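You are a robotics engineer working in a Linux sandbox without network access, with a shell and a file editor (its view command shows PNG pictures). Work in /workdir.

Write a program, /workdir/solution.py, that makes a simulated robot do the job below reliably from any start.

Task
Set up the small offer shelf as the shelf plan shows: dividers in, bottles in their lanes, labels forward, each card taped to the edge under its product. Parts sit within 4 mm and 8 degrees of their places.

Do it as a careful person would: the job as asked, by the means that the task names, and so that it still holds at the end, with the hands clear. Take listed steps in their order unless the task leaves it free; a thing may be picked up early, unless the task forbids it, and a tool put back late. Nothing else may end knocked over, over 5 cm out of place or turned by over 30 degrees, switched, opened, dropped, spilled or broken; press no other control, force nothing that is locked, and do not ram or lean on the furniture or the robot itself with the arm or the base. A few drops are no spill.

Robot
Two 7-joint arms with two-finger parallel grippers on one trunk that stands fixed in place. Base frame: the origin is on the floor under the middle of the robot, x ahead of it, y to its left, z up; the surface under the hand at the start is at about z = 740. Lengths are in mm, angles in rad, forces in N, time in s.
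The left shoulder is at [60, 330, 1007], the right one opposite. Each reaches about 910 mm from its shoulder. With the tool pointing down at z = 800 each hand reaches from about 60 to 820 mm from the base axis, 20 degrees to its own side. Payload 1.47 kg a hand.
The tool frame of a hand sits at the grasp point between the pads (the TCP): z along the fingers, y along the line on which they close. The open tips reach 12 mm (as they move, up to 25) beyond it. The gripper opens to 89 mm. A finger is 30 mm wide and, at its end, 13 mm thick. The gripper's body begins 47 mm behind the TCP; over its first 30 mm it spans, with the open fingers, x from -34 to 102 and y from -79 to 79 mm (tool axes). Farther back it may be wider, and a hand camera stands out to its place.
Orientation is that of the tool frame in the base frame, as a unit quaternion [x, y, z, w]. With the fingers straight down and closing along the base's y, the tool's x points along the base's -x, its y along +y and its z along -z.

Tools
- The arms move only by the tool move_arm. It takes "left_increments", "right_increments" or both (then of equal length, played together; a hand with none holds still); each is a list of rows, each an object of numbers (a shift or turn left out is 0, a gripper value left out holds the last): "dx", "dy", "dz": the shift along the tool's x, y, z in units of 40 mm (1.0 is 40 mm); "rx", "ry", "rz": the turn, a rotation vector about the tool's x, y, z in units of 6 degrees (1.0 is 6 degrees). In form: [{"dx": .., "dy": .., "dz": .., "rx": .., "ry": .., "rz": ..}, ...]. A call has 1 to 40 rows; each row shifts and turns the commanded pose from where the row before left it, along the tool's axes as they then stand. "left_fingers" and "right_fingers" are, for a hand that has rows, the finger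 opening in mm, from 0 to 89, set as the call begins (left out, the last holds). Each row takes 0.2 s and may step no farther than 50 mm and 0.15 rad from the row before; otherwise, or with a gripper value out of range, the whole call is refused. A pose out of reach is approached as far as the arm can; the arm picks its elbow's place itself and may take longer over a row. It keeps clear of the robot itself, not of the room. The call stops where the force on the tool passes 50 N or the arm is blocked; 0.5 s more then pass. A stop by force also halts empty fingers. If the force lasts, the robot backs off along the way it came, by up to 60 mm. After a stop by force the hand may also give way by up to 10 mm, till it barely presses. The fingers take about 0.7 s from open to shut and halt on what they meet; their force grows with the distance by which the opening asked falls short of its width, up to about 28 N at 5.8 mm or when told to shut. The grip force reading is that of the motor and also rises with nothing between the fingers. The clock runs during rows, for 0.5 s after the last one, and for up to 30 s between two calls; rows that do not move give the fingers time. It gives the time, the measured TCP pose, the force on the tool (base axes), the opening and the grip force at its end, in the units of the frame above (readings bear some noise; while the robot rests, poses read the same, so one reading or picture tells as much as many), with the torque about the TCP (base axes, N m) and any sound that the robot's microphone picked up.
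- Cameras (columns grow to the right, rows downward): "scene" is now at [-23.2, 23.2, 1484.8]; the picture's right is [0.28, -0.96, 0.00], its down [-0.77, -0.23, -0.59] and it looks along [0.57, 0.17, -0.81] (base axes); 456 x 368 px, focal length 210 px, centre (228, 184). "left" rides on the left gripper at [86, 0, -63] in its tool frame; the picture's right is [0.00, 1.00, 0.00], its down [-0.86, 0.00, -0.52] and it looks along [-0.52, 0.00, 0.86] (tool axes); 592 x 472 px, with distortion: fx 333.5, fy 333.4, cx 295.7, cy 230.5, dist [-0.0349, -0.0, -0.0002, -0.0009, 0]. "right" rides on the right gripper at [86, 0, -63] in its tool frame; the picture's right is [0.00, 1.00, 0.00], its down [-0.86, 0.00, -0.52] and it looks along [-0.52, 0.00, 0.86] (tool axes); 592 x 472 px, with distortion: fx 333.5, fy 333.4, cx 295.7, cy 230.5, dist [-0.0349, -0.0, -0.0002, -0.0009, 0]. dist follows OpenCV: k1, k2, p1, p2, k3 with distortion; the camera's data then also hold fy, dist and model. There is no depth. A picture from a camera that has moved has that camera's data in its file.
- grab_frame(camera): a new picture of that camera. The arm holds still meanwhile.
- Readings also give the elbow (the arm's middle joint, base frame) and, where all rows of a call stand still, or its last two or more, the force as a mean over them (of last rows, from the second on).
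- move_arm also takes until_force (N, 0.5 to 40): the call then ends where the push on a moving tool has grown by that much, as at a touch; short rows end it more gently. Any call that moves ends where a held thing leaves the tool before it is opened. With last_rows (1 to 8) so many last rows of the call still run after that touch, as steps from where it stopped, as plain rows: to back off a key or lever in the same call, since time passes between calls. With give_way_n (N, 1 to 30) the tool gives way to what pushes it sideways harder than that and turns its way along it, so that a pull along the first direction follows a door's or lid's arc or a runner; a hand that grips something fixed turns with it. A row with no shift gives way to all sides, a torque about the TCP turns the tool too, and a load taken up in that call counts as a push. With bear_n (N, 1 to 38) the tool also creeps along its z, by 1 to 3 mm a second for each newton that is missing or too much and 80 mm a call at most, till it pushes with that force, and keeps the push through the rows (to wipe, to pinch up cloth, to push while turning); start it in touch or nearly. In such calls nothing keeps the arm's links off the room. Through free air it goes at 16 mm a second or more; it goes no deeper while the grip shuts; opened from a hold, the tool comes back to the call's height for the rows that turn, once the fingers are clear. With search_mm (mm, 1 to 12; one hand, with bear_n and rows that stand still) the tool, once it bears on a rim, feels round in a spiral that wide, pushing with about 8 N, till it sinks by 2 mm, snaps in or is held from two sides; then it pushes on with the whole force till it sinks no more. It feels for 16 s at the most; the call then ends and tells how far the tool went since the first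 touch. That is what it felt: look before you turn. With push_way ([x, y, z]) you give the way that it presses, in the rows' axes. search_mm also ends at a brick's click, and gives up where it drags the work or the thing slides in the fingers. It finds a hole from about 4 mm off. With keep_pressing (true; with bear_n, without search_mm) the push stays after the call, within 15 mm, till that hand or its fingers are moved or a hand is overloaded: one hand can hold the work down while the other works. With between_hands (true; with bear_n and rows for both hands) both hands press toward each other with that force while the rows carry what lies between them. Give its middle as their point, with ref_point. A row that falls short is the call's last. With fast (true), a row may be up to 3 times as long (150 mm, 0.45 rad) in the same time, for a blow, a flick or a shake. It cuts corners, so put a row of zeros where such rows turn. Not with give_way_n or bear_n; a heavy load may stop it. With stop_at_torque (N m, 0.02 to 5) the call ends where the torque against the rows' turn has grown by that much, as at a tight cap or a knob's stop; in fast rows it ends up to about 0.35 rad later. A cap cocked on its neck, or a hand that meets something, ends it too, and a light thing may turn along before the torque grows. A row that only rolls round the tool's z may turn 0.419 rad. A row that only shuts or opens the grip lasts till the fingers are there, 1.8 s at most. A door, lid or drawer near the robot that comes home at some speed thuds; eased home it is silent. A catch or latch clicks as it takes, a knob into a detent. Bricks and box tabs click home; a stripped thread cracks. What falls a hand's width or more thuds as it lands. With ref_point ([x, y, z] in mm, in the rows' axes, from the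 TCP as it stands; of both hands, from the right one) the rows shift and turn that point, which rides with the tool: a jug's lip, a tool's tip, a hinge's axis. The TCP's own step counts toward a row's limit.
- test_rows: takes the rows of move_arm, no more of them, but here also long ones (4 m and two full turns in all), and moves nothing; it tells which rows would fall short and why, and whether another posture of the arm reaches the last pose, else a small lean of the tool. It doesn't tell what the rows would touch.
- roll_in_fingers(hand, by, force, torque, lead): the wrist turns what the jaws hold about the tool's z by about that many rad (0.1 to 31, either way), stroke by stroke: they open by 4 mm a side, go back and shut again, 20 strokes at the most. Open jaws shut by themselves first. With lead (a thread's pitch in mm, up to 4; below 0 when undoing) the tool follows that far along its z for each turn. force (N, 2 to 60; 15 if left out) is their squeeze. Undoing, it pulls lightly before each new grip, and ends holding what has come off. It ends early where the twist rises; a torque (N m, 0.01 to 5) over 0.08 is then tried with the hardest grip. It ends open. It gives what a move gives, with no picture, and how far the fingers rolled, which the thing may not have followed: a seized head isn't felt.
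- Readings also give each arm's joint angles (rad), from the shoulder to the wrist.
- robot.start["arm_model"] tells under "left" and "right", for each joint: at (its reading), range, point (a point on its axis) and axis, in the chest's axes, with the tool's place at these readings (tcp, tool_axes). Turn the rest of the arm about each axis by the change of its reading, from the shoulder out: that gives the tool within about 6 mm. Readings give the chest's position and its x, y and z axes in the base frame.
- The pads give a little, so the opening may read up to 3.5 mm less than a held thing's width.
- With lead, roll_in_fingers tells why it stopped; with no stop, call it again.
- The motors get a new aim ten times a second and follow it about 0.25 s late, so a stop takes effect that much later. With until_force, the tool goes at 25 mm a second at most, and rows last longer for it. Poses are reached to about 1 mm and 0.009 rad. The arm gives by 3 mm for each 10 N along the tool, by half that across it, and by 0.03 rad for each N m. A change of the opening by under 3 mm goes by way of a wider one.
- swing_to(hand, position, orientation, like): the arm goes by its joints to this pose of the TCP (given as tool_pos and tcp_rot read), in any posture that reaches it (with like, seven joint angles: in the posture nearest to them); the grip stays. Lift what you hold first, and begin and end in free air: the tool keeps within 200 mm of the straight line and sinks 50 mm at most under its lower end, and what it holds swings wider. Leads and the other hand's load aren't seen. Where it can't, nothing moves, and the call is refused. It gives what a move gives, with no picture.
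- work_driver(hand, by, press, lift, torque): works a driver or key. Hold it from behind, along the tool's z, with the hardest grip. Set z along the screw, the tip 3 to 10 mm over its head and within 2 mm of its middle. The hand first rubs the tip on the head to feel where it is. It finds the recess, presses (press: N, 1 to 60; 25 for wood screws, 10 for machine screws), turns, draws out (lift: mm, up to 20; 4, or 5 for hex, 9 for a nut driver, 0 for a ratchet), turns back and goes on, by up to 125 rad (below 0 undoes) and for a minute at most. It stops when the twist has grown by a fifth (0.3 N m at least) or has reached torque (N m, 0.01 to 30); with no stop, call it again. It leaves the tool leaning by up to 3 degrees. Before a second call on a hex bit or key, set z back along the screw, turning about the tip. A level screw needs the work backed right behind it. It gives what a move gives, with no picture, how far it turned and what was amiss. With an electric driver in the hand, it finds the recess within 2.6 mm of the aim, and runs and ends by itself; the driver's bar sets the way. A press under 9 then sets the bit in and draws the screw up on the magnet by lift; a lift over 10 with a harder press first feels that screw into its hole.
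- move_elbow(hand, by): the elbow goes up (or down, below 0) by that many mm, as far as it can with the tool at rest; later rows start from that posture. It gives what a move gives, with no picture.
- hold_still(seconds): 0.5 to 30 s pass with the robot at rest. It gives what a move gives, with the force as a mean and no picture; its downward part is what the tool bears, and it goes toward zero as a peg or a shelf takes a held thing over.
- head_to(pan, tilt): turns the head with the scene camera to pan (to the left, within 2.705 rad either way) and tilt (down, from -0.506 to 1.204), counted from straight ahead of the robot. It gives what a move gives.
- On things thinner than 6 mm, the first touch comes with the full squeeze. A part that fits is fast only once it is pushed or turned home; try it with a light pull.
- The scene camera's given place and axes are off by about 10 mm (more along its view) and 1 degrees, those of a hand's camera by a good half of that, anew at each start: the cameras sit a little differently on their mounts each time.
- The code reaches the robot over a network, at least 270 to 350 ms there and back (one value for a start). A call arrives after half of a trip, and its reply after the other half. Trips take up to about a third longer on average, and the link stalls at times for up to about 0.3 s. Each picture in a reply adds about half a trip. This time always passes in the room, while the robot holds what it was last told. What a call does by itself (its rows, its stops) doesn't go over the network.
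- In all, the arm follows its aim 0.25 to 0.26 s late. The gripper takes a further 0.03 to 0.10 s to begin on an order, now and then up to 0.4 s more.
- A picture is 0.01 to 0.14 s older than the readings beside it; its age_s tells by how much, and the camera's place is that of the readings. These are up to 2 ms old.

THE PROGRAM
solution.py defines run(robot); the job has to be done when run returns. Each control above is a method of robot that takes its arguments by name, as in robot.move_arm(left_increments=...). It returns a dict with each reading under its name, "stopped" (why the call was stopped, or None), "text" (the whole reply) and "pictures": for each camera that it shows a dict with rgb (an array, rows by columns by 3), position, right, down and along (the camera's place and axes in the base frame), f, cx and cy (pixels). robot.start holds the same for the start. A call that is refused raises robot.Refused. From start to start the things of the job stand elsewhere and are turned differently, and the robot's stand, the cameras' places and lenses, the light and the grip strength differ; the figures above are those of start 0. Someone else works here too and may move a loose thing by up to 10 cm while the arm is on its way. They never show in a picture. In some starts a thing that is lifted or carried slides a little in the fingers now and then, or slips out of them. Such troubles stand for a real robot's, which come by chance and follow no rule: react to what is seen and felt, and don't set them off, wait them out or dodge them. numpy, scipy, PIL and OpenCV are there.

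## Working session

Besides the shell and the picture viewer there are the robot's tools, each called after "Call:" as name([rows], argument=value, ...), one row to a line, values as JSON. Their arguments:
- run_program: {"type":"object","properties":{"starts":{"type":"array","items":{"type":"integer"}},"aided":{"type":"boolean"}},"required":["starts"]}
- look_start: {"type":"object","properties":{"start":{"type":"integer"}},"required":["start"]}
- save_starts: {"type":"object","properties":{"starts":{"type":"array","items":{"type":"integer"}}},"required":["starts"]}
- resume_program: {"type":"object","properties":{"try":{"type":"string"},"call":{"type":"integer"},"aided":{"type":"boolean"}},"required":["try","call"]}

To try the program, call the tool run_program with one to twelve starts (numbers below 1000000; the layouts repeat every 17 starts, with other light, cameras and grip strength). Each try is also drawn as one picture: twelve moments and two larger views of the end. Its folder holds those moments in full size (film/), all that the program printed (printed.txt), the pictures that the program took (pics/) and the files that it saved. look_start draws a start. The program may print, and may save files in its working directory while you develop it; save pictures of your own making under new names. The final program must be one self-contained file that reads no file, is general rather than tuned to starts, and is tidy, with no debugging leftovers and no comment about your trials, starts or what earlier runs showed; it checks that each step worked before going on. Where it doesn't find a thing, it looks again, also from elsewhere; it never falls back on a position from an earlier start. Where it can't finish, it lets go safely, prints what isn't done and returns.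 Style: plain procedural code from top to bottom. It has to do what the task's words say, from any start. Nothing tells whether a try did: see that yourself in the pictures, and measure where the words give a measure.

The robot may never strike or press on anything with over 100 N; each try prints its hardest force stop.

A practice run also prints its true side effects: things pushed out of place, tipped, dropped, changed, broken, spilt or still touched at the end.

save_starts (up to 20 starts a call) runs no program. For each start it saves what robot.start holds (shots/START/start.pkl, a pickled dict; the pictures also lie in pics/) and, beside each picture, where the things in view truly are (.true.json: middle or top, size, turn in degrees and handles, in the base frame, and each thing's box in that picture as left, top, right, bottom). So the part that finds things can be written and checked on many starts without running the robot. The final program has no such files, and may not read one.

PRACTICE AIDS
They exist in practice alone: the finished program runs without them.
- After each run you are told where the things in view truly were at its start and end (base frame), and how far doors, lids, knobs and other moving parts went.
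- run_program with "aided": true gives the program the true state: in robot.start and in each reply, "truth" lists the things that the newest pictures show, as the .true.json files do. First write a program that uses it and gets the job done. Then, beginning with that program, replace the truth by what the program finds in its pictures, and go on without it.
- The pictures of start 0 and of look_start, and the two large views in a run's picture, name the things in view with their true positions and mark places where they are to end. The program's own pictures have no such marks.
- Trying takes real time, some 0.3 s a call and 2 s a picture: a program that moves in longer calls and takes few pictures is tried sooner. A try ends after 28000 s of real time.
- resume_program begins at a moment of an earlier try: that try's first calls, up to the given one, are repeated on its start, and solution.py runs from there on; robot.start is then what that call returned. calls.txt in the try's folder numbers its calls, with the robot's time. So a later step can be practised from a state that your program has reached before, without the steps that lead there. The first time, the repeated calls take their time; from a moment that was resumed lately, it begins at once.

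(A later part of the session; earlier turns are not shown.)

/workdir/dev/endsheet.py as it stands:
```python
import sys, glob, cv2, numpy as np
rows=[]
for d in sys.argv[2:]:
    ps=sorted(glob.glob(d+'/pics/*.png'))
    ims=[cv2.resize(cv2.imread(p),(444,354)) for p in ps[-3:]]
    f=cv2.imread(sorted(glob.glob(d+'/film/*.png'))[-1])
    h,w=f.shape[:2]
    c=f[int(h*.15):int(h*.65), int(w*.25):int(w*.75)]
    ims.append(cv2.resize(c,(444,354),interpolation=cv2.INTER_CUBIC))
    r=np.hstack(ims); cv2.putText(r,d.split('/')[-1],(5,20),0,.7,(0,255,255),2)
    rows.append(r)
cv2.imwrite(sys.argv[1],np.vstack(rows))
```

View /workdir/dev/end_032a.png

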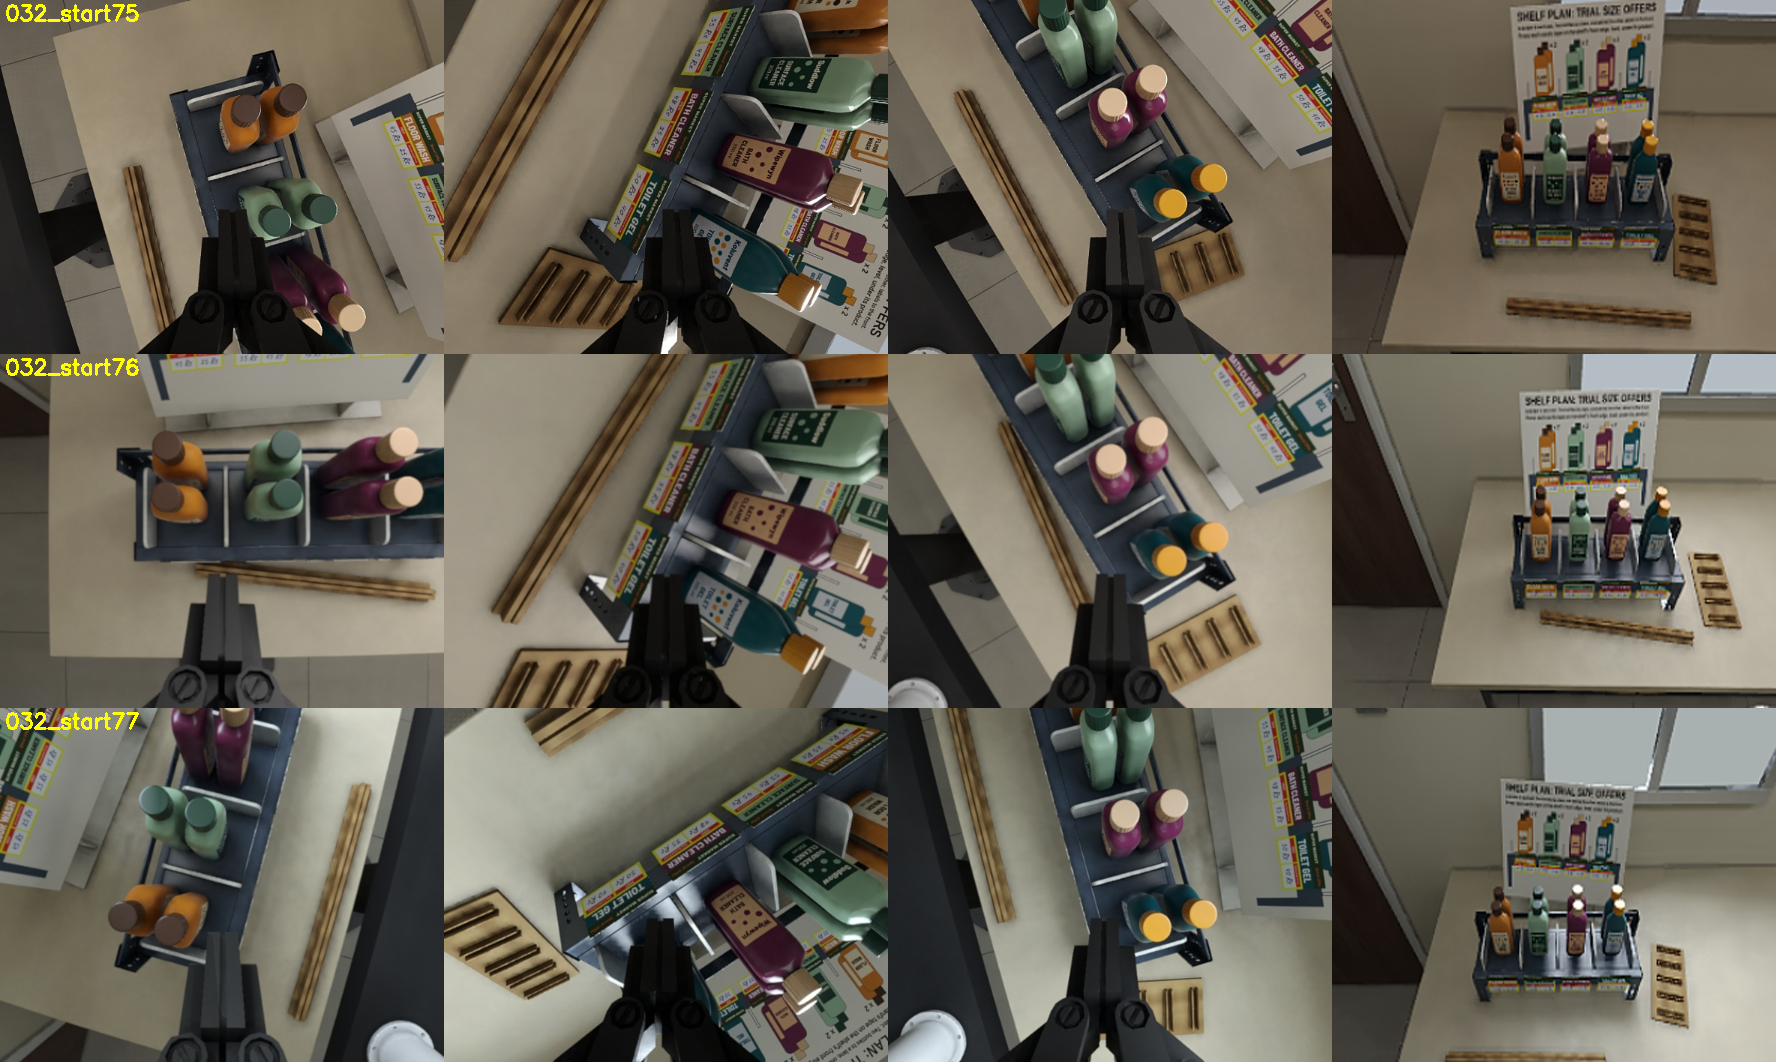

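View /workdir/dev/end_032b.png

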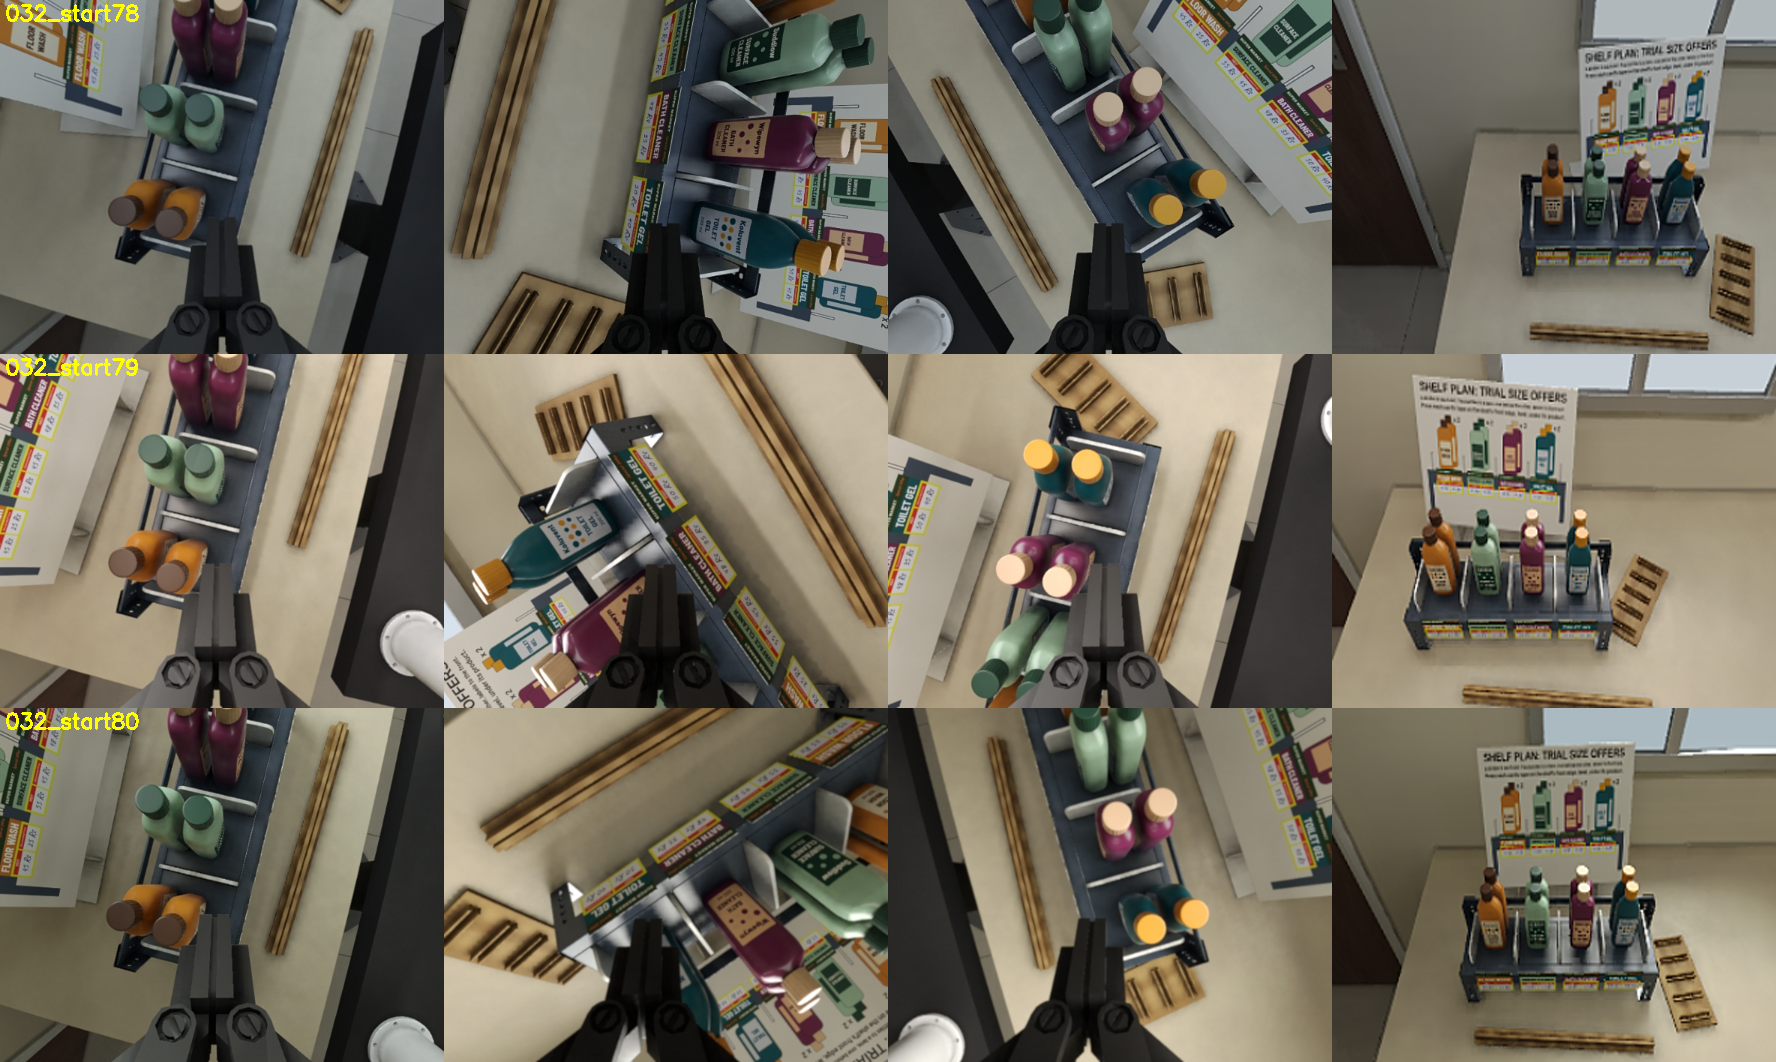

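Call:
run_program(starts=[81,82,83,84,85,86,87])

```text
start 81: the program ran to its end; ended at 1984 s after 642 calls; force stops 0; side effects: none; picture: runs/033_start81/film.png
truly, at the start (base frame, mm): shelf divider middle [294.0, -216.0, 775.0], turned -32.0 degrees; shelf divider middle [336.0, -242.0, 775.0], turned -32.0 degrees; shelf divider middle [379.0, -269.0, 775.0], turned -32.0 degrees; shelf divider middle [421.0, -295.0, 775.0], turned -32.0 degrees; shelf divider middle [464.0, -322.0, 775.0], turned -32.0 degrees; small floor wash bottle middle [589.0, 208.0, 817.0], turned 98.0 degrees; small floor wash bottle middle [661.0, 444.0, 816.0], turned -141.0 degrees; small surface cleaner bottle middle [340.0, 369.0, 816.0], turned 94.0 degrees; small surface cleaner bottle middle [559.0, 412.0, 816.0], turned -91.0 degrees; small bath cleaner bottle middle [385.0, 211.0, 816.0], turned 176.0 degrees; small bath cleaner bottle middle [439.0, 418.0, 816.0], turned 40.0 degrees; small toilet gel bottle middle [270.0, 368.0, 816.0], turned 134.0 degrees; small toilet gel bottle middle [675.0, 287.0, 816.0], turned -162.0 degrees; floor wash card middle [287.0, 32.0, 778.0], turned -89.0 degrees; surface cleaner card middle [281.0, 256.0, 778.0], turned -89.0 degrees; bath cleaner card middle [289.0, -80.0, 778.0], turned -89.0 degrees
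truly, at the end (base frame, mm): shelf divider middle [499.0, 92.0, 860.0], turned 90.0 degrees; shelf divider middle [498.0, 200.0, 860.0], turned 90.0 degrees; shelf divider middle [498.0, 308.0, 860.0], turned 90.0 degrees; shelf divider middle [499.0, -124.0, 860.0], turned -90.0 degrees; shelf divider middle [499.0, -16.0, 860.0], turned -90.0 degrees; small floor wash bottle middle [541.0, 252.0, 921.0], turned -90.0 degrees; small floor wash bottle middle [498.0, 254.0, 921.0], turned -90.0 degrees; small surface cleaner bottle middle [496.0, 145.0, 921.0], turned -89.0 degrees; small surface cleaner bottle middle [543.0, 147.0, 921.0], turned -90.0 degrees; small bath cleaner bottle middle [497.0, 38.0, 921.0], turned -91.0 degrees; small bath cleaner bottle middle [543.0, 37.0, 921.0], turned -90.0 degrees; small toilet gel bottle middle [498.0, -69.0, 921.0], turned -89.0 degrees; small toilet gel bottle middle [542.0, -71.0, 921.0], turned -89.0 degrees; floor wash card middle [420.0, 255.0, 819.0], turned -90.0 degrees; surface cleaner card middle [420.0, 145.0, 820.0], turned -90.0 degrees; bath cleaner card middle [420.0, 37.0, 820.0], turned -90.0 degrees
787 s: a move was stopped: stopped in row 6 (left hand): the held thing left the tool; the commanded pose is now the measured one
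1236 s: a move was stopped: stopped in row 6 (left hand): the held thing left the tool; the commanded pose is now the measured one
The shelf is set up.

start 82: the program ran to its end; ended at 2026 s after 670 calls; force stops 0; side effects: none; picture: runs/033_start82/film.png
truly, at the start (base frame, mm): shelf divider middle [494.0, -513.0, 775.0], turned 11.0 degrees; shelf divider middle [543.0, -503.0, 775.0], turned 11.0 degrees; shelf divider middle [592.0, -493.0, 775.0], turned 11.0 degrees; shelf divider middle [641.0, -483.0, 775.0], turned 11.0 degrees; shelf divider middle [690.0, -473.0, 775.0], turned 11.0 degrees; small floor wash bottle middle [427.0, 249.0, 816.0], turned -23.0 degrees; small floor wash bottle middle [549.0, 212.0, 816.0], turned 169.0 degrees; small surface cleaner bottle middle [620.0, 279.0, 816.0], turned 0.0 degrees; small surface cleaner bottle middle [678.0, 92.0, 816.0], turned 78.0 degrees; small bath cleaner bottle middle [430.0, 155.0, 816.0], turned -80.0 degrees; small bath cleaner bottle middle [433.0, 72.0, 816.0], turned -58.0 degrees; small toilet gel bottle middle [443.0, -97.0, 816.0], turned -13.0 degrees; small toilet gel bottle middle [684.0, 253.0, 816.0], turned 93.0 degrees; floor wash card middle [347.0, -188.0, 778.0], turned -94.0 degrees; surface cleaner card middle [363.0, 35.0, 778.0], turned -94.0 degrees; bath cleaner card middle [339.0, -300.0, 778.0], turned -94.0 degrees
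truly, at the end (base frame, mm): shelf divider middle [548.0, -324.0, 860.0], turned 90.0 degrees; shelf divider middle [549.0, -216.0, 860.0], turned 90.0 degrees; shelf divider middle [550.0, 108.0, 860.0], turned 90.0 degrees; shelf divider middle [550.0, 0.0, 860.0], turned 90.0 degrees; shelf divider middle [551.0, -108.0, 860.0], turned 90.0 degrees; small floor wash bottle middle [548.0, 53.0, 921.0], turned -90.0 degrees; small floor wash bottle middle [591.0, 55.0, 921.0], turned -90.0 degrees; small surface cleaner bottle middle [548.0, -55.0, 921.0], turned -90.0 degrees; small surface cleaner bottle middle [593.0, -54.0, 921.0], turned -91.0 degrees; small bath cleaner bottle middle [548.0, -162.0, 921.0], turned -90.0 degrees; small bath cleaner bottle middle [591.0, -161.0, 921.0], turned -90.0 degrees; small toilet gel bottle middle [592.0, -270.0, 921.0], turned -90.0 degrees; small toilet gel bottle middle [548.0, -269.0, 921.0], turned -90.0 degrees; floor wash card middle [469.0, 53.0, 819.0], turned -90.0 degrees; surface cleaner card middle [470.0, -54.0, 820.0], turned -90.0 degrees; bath cleaner card middle [470.0, -161.0, 819.0], turned -90.0 degrees
1133 s: a move was stopped: stopped in row 6 (right hand): the held thing left the tool; the commanded pose is now the measured one
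The shelf is set up.

start 83: the program ran to its end; ended at 1759 s after 591 calls; force stops 0; side effects: none; picture: runs/033_start83/film.png
truly, at the start (base frame, mm): shelf divider middle [425.0, -432.0, 775.0], turned 22.0 degrees; shelf divider middle [471.0, -413.0, 775.0], turned 22.0 degrees; shelf divider middle [517.0, -394.0, 775.0], turned 22.0 degrees; shelf divider middle [564.0, -375.0, 775.0], turned 22.0 degrees; shelf divider middle [610.0, -356.0, 775.0], turned 22.0 degrees; small floor wash bottle middle [475.0, 93.0, 816.0], turned 49.0 degrees; small floor wash bottle middle [458.0, 427.0, 816.0], turned 176.0 degrees; small surface cleaner bottle middle [380.0, 405.0, 816.0], turned -22.0 degrees; small surface cleaner bottle middle [343.0, 274.0, 816.0], turned 53.0 degrees; small bath cleaner bottle middle [444.0, 321.0, 816.0], turned -163.0 degrees; small bath cleaner bottle middle [725.0, 236.0, 816.0], turned 168.0 degrees; small toilet gel bottle middle [532.0, 342.0, 816.0], turned -146.0 degrees; small toilet gel bottle middle [671.0, 392.0, 816.0], turned 46.0 degrees; floor wash card middle [369.0, -68.0, 778.0], turned -93.0 degrees; surface cleaner card middle [380.0, 155.0, 778.0], turned -93.0 degrees; bath cleaner card middle [363.0, -180.0, 778.0], turned -93.0 degrees
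truly, at the end (base frame, mm): shelf divider middle [600.0, -224.0, 860.0], turned 90.0 degrees; shelf divider middle [600.0, -116.0, 860.0], turned 90.0 degrees; shelf divider middle [599.0, -8.0, 860.0], turned 90.0 degrees; shelf divider middle [598.0, 100.0, 860.0], turned 90.0 degrees; shelf divider middle [599.0, 208.0, 860.0], turned -90.0 degrees; small floor wash bottle middle [641.0, 154.0, 921.0], turned -91.0 degrees; small floor wash bottle middle [597.0, 153.0, 921.0], turned -89.0 degrees; small surface cleaner bottle middle [599.0, 45.0, 921.0], turned -90.0 degrees; small surface cleaner bottle middle [640.0, 47.0, 921.0], turned -90.0 degrees; small bath cleaner bottle middle [597.0, -62.0, 921.0], turned -89.0 degrees; small bath cleaner bottle middle [641.0, -64.0, 921.0], turned -90.0 degrees; small toilet gel bottle middle [641.0, -170.0, 921.0], turned -89.0 degrees; small toilet gel bottle middle [599.0, -171.0, 921.0], turned -90.0 degrees; floor wash card middle [520.0, 153.0, 820.0], turned -90.0 degrees; surface cleaner card middle [519.0, 45.0, 820.0], turned -90.0 degrees; bath cleaner card middle [519.0, -64.0, 819.0], turned -90.0 degrees
The shelf is set up.

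start 84: the program ran to its end; ended at 2143 s after 682 calls; force stops 0; side effects: none; picture: runs/033_start84/film.png
truly, at the start (base frame, mm): shelf divider middle [582.0, -267.0, 775.0], turned -1.0 degrees; shelf divider middle [632.0, -267.0, 775.0], turned -1.0 degrees; shelf divider middle [682.0, -268.0, 775.0], turned -1.0 degrees; shelf divider middle [732.0, -268.0, 775.0], turned -1.0 degrees; shelf divider middle [782.0, -269.0, 775.0], turned -1.0 degrees; small floor wash bottle middle [417.0, 369.0, 816.0], turned 96.0 degrees; small surface cleaner bottle middle [493.0, 218.0, 816.0], turned 84.0 degrees; small surface cleaner bottle middle [811.0, 415.0, 816.0], turned 53.0 degrees; small bath cleaner bottle middle [714.0, 216.0, 816.0], turned -115.0 degrees; small bath cleaner bottle middle [701.0, 340.0, 816.0], turned -151.0 degrees; small toilet gel bottle middle [454.0, 447.0, 816.0], turned 109.0 degrees; small toilet gel bottle middle [551.0, 406.0, 816.0], turned -3.0 degrees; floor wash card middle [373.0, 4.0, 778.0], turned -96.0 degrees; surface cleaner card middle [396.0, 227.0, 778.0], turned -96.0 degrees; bath cleaner card middle [361.0, -108.0, 778.0], turned -96.0 degrees; toilet gel card middle [384.0, 115.0, 778.0], turned -96.0 degrees
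truly, at the end (base frame, mm): shelf divider middle [598.0, 308.0, 860.0], turned 90.0 degrees; shelf divider middle [598.0, -124.0, 860.0], turned 90.0 degrees; shelf divider middle [599.0, 200.0, 860.0], turned -90.0 degrees; shelf divider middle [599.0, 92.0, 860.0], turned 90.0 degrees; shelf divider middle [598.0, -16.0, 860.0], turned -90.0 degrees; small floor wash bottle middle [640.0, 252.0, 921.0], turned -89.0 degrees; small floor wash bottle middle [598.0, 255.0, 921.0], turned -90.0 degrees; small surface cleaner bottle middle [641.0, 144.0, 921.0], turned -90.0 degrees; small surface cleaner bottle middle [598.0, 146.0, 921.0], turned -90.0 degrees; small bath cleaner bottle middle [597.0, 37.0, 921.0], turned -90.0 degrees; small bath cleaner bottle middle [642.0, 37.0, 921.0], turned -91.0 degrees; small toilet gel bottle middle [641.0, -70.0, 921.0], turned -90.0 degrees; small toilet gel bottle middle [597.0, -71.0, 921.0], turned -91.0 degrees; floor wash card middle [520.0, 254.0, 820.0], turned -90.0 degrees; surface cleaner card middle [519.0, 146.0, 818.0], turned -90.0 degrees; bath cleaner card middle [520.0, 38.0, 818.0], turned -90.0 degrees
238 s: a move was stopped: stopped in row 15 (left hand): the held thing left the tool; the commanded pose is now the measured one
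467 s: a move was stopped: stopped in row 8 (right hand): the held thing left the tool; the commanded pose is now the measured one
874 s: a move was stopped: stopped in row 6 (left hand): the held thing left the tool; the commanded pose is now the measured one
1422 s: a move was stopped: stopped in row 18 (left hand): the held thing left the tool; the commanded pose is now the measured one
The shelf is set up.

start 85: the program ran to its end; ended at 1997 s after 653 calls; force stops 0; side effects: none; picture: runs/033_start85/film.png
truly, at the start (base frame, mm): shelf divider middle [344.0, -190.0, 775.0], turned -5.0 degrees; shelf divider middle [394.0, -194.0, 775.0], turned -5.0 degrees; shelf divider middle [443.0, -199.0, 775.0], turned -5.0 degrees; shelf divider middle [493.0, -203.0, 775.0], turned -5.0 degrees; shelf divider middle [543.0, -207.0, 775.0], turned -5.0 degrees; small floor wash bottle middle [775.0, 468.0, 816.0], turned -132.0 degrees; small floor wash bottle middle [654.0, 454.0, 816.0], turned 163.0 degrees; small surface cleaner bottle middle [698.0, 539.0, 816.0], turned -15.0 degrees; small surface cleaner bottle middle [431.0, 301.0, 816.0], turned -150.0 degrees; small bath cleaner bottle middle [664.0, 173.0, 816.0], turned 113.0 degrees; small bath cleaner bottle middle [501.0, 426.0, 816.0], turned 168.0 degrees; small toilet gel bottle middle [418.0, 544.0, 816.0], turned 44.0 degrees; small toilet gel bottle middle [530.0, 536.0, 816.0], turned -27.0 degrees; floor wash card middle [321.0, 88.0, 778.0], turned -92.0 degrees; surface cleaner card middle [328.0, 312.0, 778.0], turned -92.0 degrees; bath cleaner card middle [317.0, -24.0, 778.0], turned -92.0 degrees
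truly, at the end (base frame, mm): shelf divider middle [549.0, 142.0, 860.0], turned 90.0 degrees; shelf divider middle [549.0, 251.0, 860.0], turned 90.0 degrees; shelf divider middle [549.0, 358.0, 860.0], turned 90.0 degrees; shelf divider middle [549.0, 34.0, 860.0], turned 90.0 degrees; shelf divider middle [549.0, -74.0, 860.0], turned 90.0 degrees; small floor wash bottle middle [547.0, 303.0, 921.0], turned -90.0 degrees; small floor wash bottle middle [591.0, 305.0, 921.0], turned -91.0 degrees; small surface cleaner bottle middle [593.0, 196.0, 921.0], turned -89.0 degrees; small surface cleaner bottle middle [547.0, 195.0, 921.0], turned -90.0 degrees; small bath cleaner bottle middle [593.0, 87.0, 921.0], turned -91.0 degrees; small bath cleaner bottle middle [549.0, 89.0, 921.0], turned -91.0 degrees; small toilet gel bottle middle [548.0, -20.0, 921.0], turned -91.0 degrees; small toilet gel bottle middle [591.0, -19.0, 921.0], turned -91.0 degrees; floor wash card middle [469.0, 305.0, 819.0], turned -90.0 degrees; surface cleaner card middle [469.0, 196.0, 819.0], turned -90.0 degrees; bath cleaner card middle [469.0, 89.0, 819.0], turned -90.0 degrees
583 s: the surface cleaner bottle is not between the fingers
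1267 s: a move was stopped: stopped in row 12 (left hand): the held thing left the tool; the commanded pose is now the measured one
The shelf is set up.

start 86: the program ran to its end; ended at 2055 s after 687 calls; force stops 0; side effects: none; picture: runs/033_start86/film.png
truly, at the start (base frame, mm): shelf divider middle [445.0, -400.0, 775.0], turned 4.0 degrees; shelf divider middle [495.0, -397.0, 775.0], turned 4.0 degrees; shelf divider middle [545.0, -394.0, 775.0], turned 4.0 degrees; shelf divider middle [595.0, -391.0, 775.0], turned 4.0 degrees; shelf divider middle [645.0, -388.0, 775.0], turned 4.0 degrees; small floor wash bottle middle [364.0, 212.0, 816.0], turned -143.0 degrees; small floor wash bottle middle [736.0, 375.0, 816.0], turned -62.0 degrees; small surface cleaner bottle middle [438.0, 293.0, 816.0], turned 36.0 degrees; small surface cleaner bottle middle [392.0, -19.0, 816.0], turned 139.0 degrees; small bath cleaner bottle middle [651.0, 268.0, 816.0], turned -141.0 degrees; small bath cleaner bottle middle [314.0, 299.0, 816.0], turned -54.0 degrees; small toilet gel bottle middle [554.0, 333.0, 816.0], turned 147.0 degrees; small toilet gel bottle middle [625.0, 170.0, 816.0], turned 23.0 degrees; floor wash card middle [279.0, -187.0, 778.0], turned -95.0 degrees; surface cleaner card middle [300.0, 36.0, 778.0], turned -95.0 degrees; bath cleaner card middle [268.0, -299.0, 778.0], turned -95.0 degrees
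truly, at the end (base frame, mm): shelf divider middle [499.0, -8.0, 860.0], turned 90.0 degrees; shelf divider middle [498.0, 100.0, 860.0], turned 90.0 degrees; shelf divider middle [498.0, -116.0, 860.0], turned -90.0 degrees; shelf divider middle [499.0, -224.0, 860.0], turned -90.0 degrees; shelf divider middle [497.0, 208.0, 860.0], turned -90.0 degrees; small floor wash bottle middle [541.0, 155.0, 921.0], turned -90.0 degrees; small floor wash bottle middle [498.0, 153.0, 921.0], turned -91.0 degrees; small surface cleaner bottle middle [495.0, 46.0, 921.0], turned -90.0 degrees; small surface cleaner bottle middle [542.0, 46.0, 921.0], turned -90.0 degrees; small bath cleaner bottle middle [498.0, -62.0, 921.0], turned -91.0 degrees; small bath cleaner bottle middle [543.0, -63.0, 921.0], turned -90.0 degrees; small toilet gel bottle middle [498.0, -170.0, 921.0], turned -90.0 degrees; small toilet gel bottle middle [543.0, -171.0, 921.0], turned -89.0 degrees; floor wash card middle [419.0, 153.0, 819.0], turned -90.0 degrees; surface cleaner card middle [419.0, 46.0, 818.0], turned -90.0 degrees; bath cleaner card middle [420.0, -63.0, 820.0], turned -90.0 degrees
784 s: no way is found to move the toilet gel bottle
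825 s: no way is found to move the bath cleaner bottle
1778 s: the floor wash card has stuck to a finger
The shelf is set up.

start 87: the program ran to its end; ended at 1956 s after 657 calls; force stops 0; side effects: none; picture: runs/033_start87/film.png
truly, at the start (base frame, mm): shelf divider middle [465.0, -544.0, 775.0], turned 8.0 degrees; shelf divider middle [515.0, -537.0, 775.0], turned 8.0 degrees; shelf divider middle [564.0, -529.0, 775.0], turned 8.0 degrees; shelf divider middle [614.0, -522.0, 775.0], turned 8.0 degrees; shelf divider middle [663.0, -515.0, 775.0], turned 8.0 degrees; small floor wash bottle middle [837.0, 144.0, 816.0], turned -13.0 degrees; small floor wash bottle middle [675.0, 231.0, 816.0], turned -88.0 degrees; small surface cleaner bottle middle [583.0, 155.0, 816.0], turned 153.0 degrees; small surface cleaner bottle middle [750.0, 122.0, 816.0], turned -58.0 degrees; small bath cleaner bottle middle [576.0, 221.0, 816.0], turned -170.0 degrees; small bath cleaner bottle middle [464.0, 23.0, 816.0], turned 129.0 degrees; small toilet gel bottle middle [427.0, 190.0, 816.0], turned -91.0 degrees; small toilet gel bottle middle [398.0, 113.0, 816.0], turned 144.0 degrees; floor wash card middle [386.0, -233.0, 778.0], turned -87.0 degrees; surface cleaner card middle [373.0, -9.0, 778.0], turned -87.0 degrees; bath cleaner card middle [393.0, -344.0, 778.0], turned -87.0 degrees
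truly, at the end (base frame, mm): shelf divider middle [599.0, -374.0, 860.0], turned 90.0 degrees; shelf divider middle [600.0, -265.0, 860.0], turned 90.0 degrees; shelf divider middle [598.0, -158.0, 860.0], turned 90.0 degrees; shelf divider middle [599.0, 58.0, 860.0], turned 90.0 degrees; shelf divider middle [598.0, -50.0, 860.0], turned 90.0 degrees; small floor wash bottle middle [598.0, 5.0, 921.0], turned -91.0 degrees; small floor wash bottle middle [641.0, 2.0, 921.0], turned -90.0 degrees; small surface cleaner bottle middle [641.0, -104.0, 921.0], turned -90.0 degrees; small surface cleaner bottle middle [599.0, -104.0, 921.0], turned -91.0 degrees; small bath cleaner bottle middle [597.0, -212.0, 921.0], turned -91.0 degrees; small bath cleaner bottle middle [641.0, -212.0, 921.0], turned -89.0 degrees; small toilet gel bottle middle [598.0, -321.0, 921.0], turned -90.0 degrees; small toilet gel bottle middle [642.0, -319.0, 921.0], turned -88.0 degrees; floor wash card middle [519.0, 3.0, 821.0], turned -90.0 degrees; surface cleaner card middle [520.0, -104.0, 821.0], turned -90.0 degrees; bath cleaner card middle [520.0, -212.0, 821.0], turned -90.0 degrees
1418 s: the bath cleaner card has stuck to a finger
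The shelf is set up.
```

```bash
cd /workdir; python3 dev/endsheet.py dev/end_033a.png runs/033_start8{1,2,3,4}; python3 dev/endsheet.py dev/end_033b.png runs/033_start8{5,6,7}; cat runs/033_start84/pics/$(ls runs/033_start84/pics | tail -2 | head -1); echo; head -5 runs/033_start84/calls.txt; grep -n -i -E "left the tool|thud" runs/03[123]_start*/calls.txt | cut -c1-260 | head -40; sed -n 1,80p dev/lib.py
```

```text
{"position": [560.5, -19.3, 1223.7], "right": [-0.9682, -0.2485, -0.0265], "down": [-0.2483, 0.9687, -0.0079], "along": [0.0277, -0.0011, -0.9997], "f": 333.5, "cx": 295.7, "cy": 230.5, "fy": 333.4, "dist": [-0.0349, -0.0, -0.0002, -0.0009, 0], "model": "radial", "age_s": 0.03}
1 7.4 s move_arm
2 9.4 s swing_to
3 16.8 s move_arm
4 18.2 s head_to
5 18.5 s grab_frame
import pickle,glob,sys,time,os,json
os.chdir('/workdir')
exec(''.join(open(f).read() for f in sorted(glob.glob('src/[a-z]_*.py'))))
np.set_printoptions(precision=1,suppress=True,linewidth=170)
def note(*a): pass
world.mount={k:np.zeros(6) for k in ('left','right','scene')}; world.unseen=[]; world.cast={}; world.things=[]; world.load=dict.fromkeys(HANDS); world.grasp=dict.fromkeys(HANDS); world.stands=[]; world.snags=[]; world.plan=None; world.shelf=None
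load_arms(pickle.load(open('shots/0/start.pkl','rb')))
def fn(run,i): return 'runs/%s/v%03d.pkl'%(run,i)
def rec(f):
    r=pickle.load(open(f,'rb')); r['picture']['rgb']=cv2.imdecode(r['picture']['rgb'],1); r['file']=f; return r
def restore(r):
    for k,v in r.items():
        if k not in ('picture','camera','truth','call','tag','file'): setattr(world,k,v)
def view_of(r,bal=True):
    keep=getattr(world,'reading',None); world.reading=r['reading']
    v=make_view(r['camera'],r['picture']); v.rec=r
    return balance(v) if bal and world.shelf is not None else v
def at(run,i,ids=()):
    """restores the state at picture i and gives the views of ids (default: i)"""
    r=rec(fn(run,i)); restore(r); vs=[view_of(rec(fn(run,k))) for k in (ids or [i])]; world.reading=r['reading']; return vs
def show(ims,cols,name='a',gamma=.75):
    h=max(i.shape[0] for i in ims); w=max(i.shape[1] for i in ims)
    ims=[np.repeat(i[...,None],3,2) if i.ndim==2 else i for i in ims]
    ims=[np.pad(255*(np.clip(i,0,255)/255.)**gamma,((0,h-i.shape[0]),(0,w-i.shape[1]),(0,0))).astype(np.uint8) for i in ims]
    while len(ims)%cols: ims.append(ims[0]*0)
    cv2.imwrite('pics/%s.png'%name,np.vstack([np.hstack(ims[i:i+cols]) for i in range(0,len(ims),cols)])[:,:,::-1])
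def face(v,T,ys,zs,img=None):
    Z,Y=np.meshgrid(zs,ys,indexing='ij'); P=np.stack([0*Y,Y,Z],-1)
    return sample(v.rgb if img is None else img,project(v,apply(T,P)))
def pic(run,i):
    r=rec(fn(run,i)); im=r['picture']['rgb'].astype(np.float32); im=im*200/np.percentile(im,90)
    im=np.ascontiguousarray(im); cv2.putText(im,'%s v%d %s'%(run[4:],i,r['camera'][0]),(5,16),0,.55,(255,0,255),2); return im
def pics(lst,cols=3,scale=.75,name='a'):
    show([cv2.resize(pic(*x),None,fx=scale,fy=scale,interpolation=cv2.INTER_AREA) for x in lst],cols,name)
def truths(r):
    T=r['truth']; return (T['things'] if isinstance(T,dict) else T) or []
def tpose(t,deck=844.4):
    yaw=np.radians(t['yaw']); c=t['centre']
    if 'bottle' in t['name']: return upright(c[0],c[1],740 if c[2]<818 else deck if abs(c[2]-921)<1.1 else c[2]-76.5,yaw+np.pi/2)
    if 'divider' in t['name']: return upright(c[0],c[1],803 if c[2]==775 else deck+43 if c[2]==860 else c[2]+27.5,yaw)
    return upright(c[0],c[1],c[2]+32,yaw+np.pi/2)
def tthing(t):
    return SimpleNamespace(kind=t['name'].split()[-1],product=next((p for p in PRODUCTS if p in t['name']),None),pose=tpose(t),truth=t,views=[])
def tthings(r): return [tthing(t) for t in truths(r) if t['name'].split()[-1] in('bottle','divider','card')]
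def overlay(v,t,pose,zoom=3,half=70,room=None):
    c=project(v,apply(pose,(0,0,85 if t.kind=='bottle' else -30))).astype(int); im=np.pad(v.rgb,((300,300),(300,300),(0,0)))
    c=np.clip(c,-100,(690,570)); o=c-half
    im=cv2.resize(im[o[1]+300:o[1]+300+2*half,o[0]+300:o[0]+300+2*half],None,fx=zoom,fy=zoom,interpolation=cv2.INTER_CUBIC)
    for rows,_ in outlines(t,v,pose):
        for p in project(v,apply(pose,rows[:,:3])): cv2.circle(im,tuple((((p-o+.5)*zoom-.5)*16).astype(int).tolist()),14,(255,0,0),-1,8,4)
    return im
def state(run,call,v):
    """restores the state at a trouble, with the reading made from the aims"""
    at(run,v); s=pickle.load(open('runs/%s/s%03d.pkl'%(run,call),'rb')); restore(s); return s['focus']
def put(hand,pose):
    world.reading=dict(world.reading); world.aim[hand]=pose
    world.reading[hand+'_tool_pos']=pose[:3,3]; world.reading[hand+'_tcp_rot']=Rotation.from_matrix(pose[:3,:3]).as_quat(); world.reading[hand+'_joint angles']=easy_joints(hand,pose)
def goal_for(t):
    return next(p for p in open_places() if (p.kind,p.product)==(t.kind,t.product))
def try_plan(t,goal=None,n=10,many=False):
    goal=goal_for(t).pose if goal is None else goal
    for h in HANDS: put(h,park_pose(h))
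    t0=time.time(); legs=plan_move(t,goal,many); print(name_of(t),apply(inverse(world.shelf),middle_of(t)),'tilt',round(np.degrees(tilt_of(t.pose))),'legs',len(legs),'%.1fs'%(time.time()-t0))
    for c,hand,g,end in legs[:n]:
        start=backed_off(hand,reach_for(hand,t,t.pose,g)); t0=time.time()
        w=way_to(hand,start,g.width+g.play) is not None; cc=end is None or can_carry(hand,t,g,end)
        print('   %.2f'%c,hand,g.width,g.pose[:3,3],g.pose[:3,2].round(1),None if end is None else (apply(inverse(world.shelf),end[:3,3]),round(np.degrees(tilt_of(end)))),w,cc,'%.1fs'%(time.time()-t0))
        if w and cc: return legs
    return legs
```

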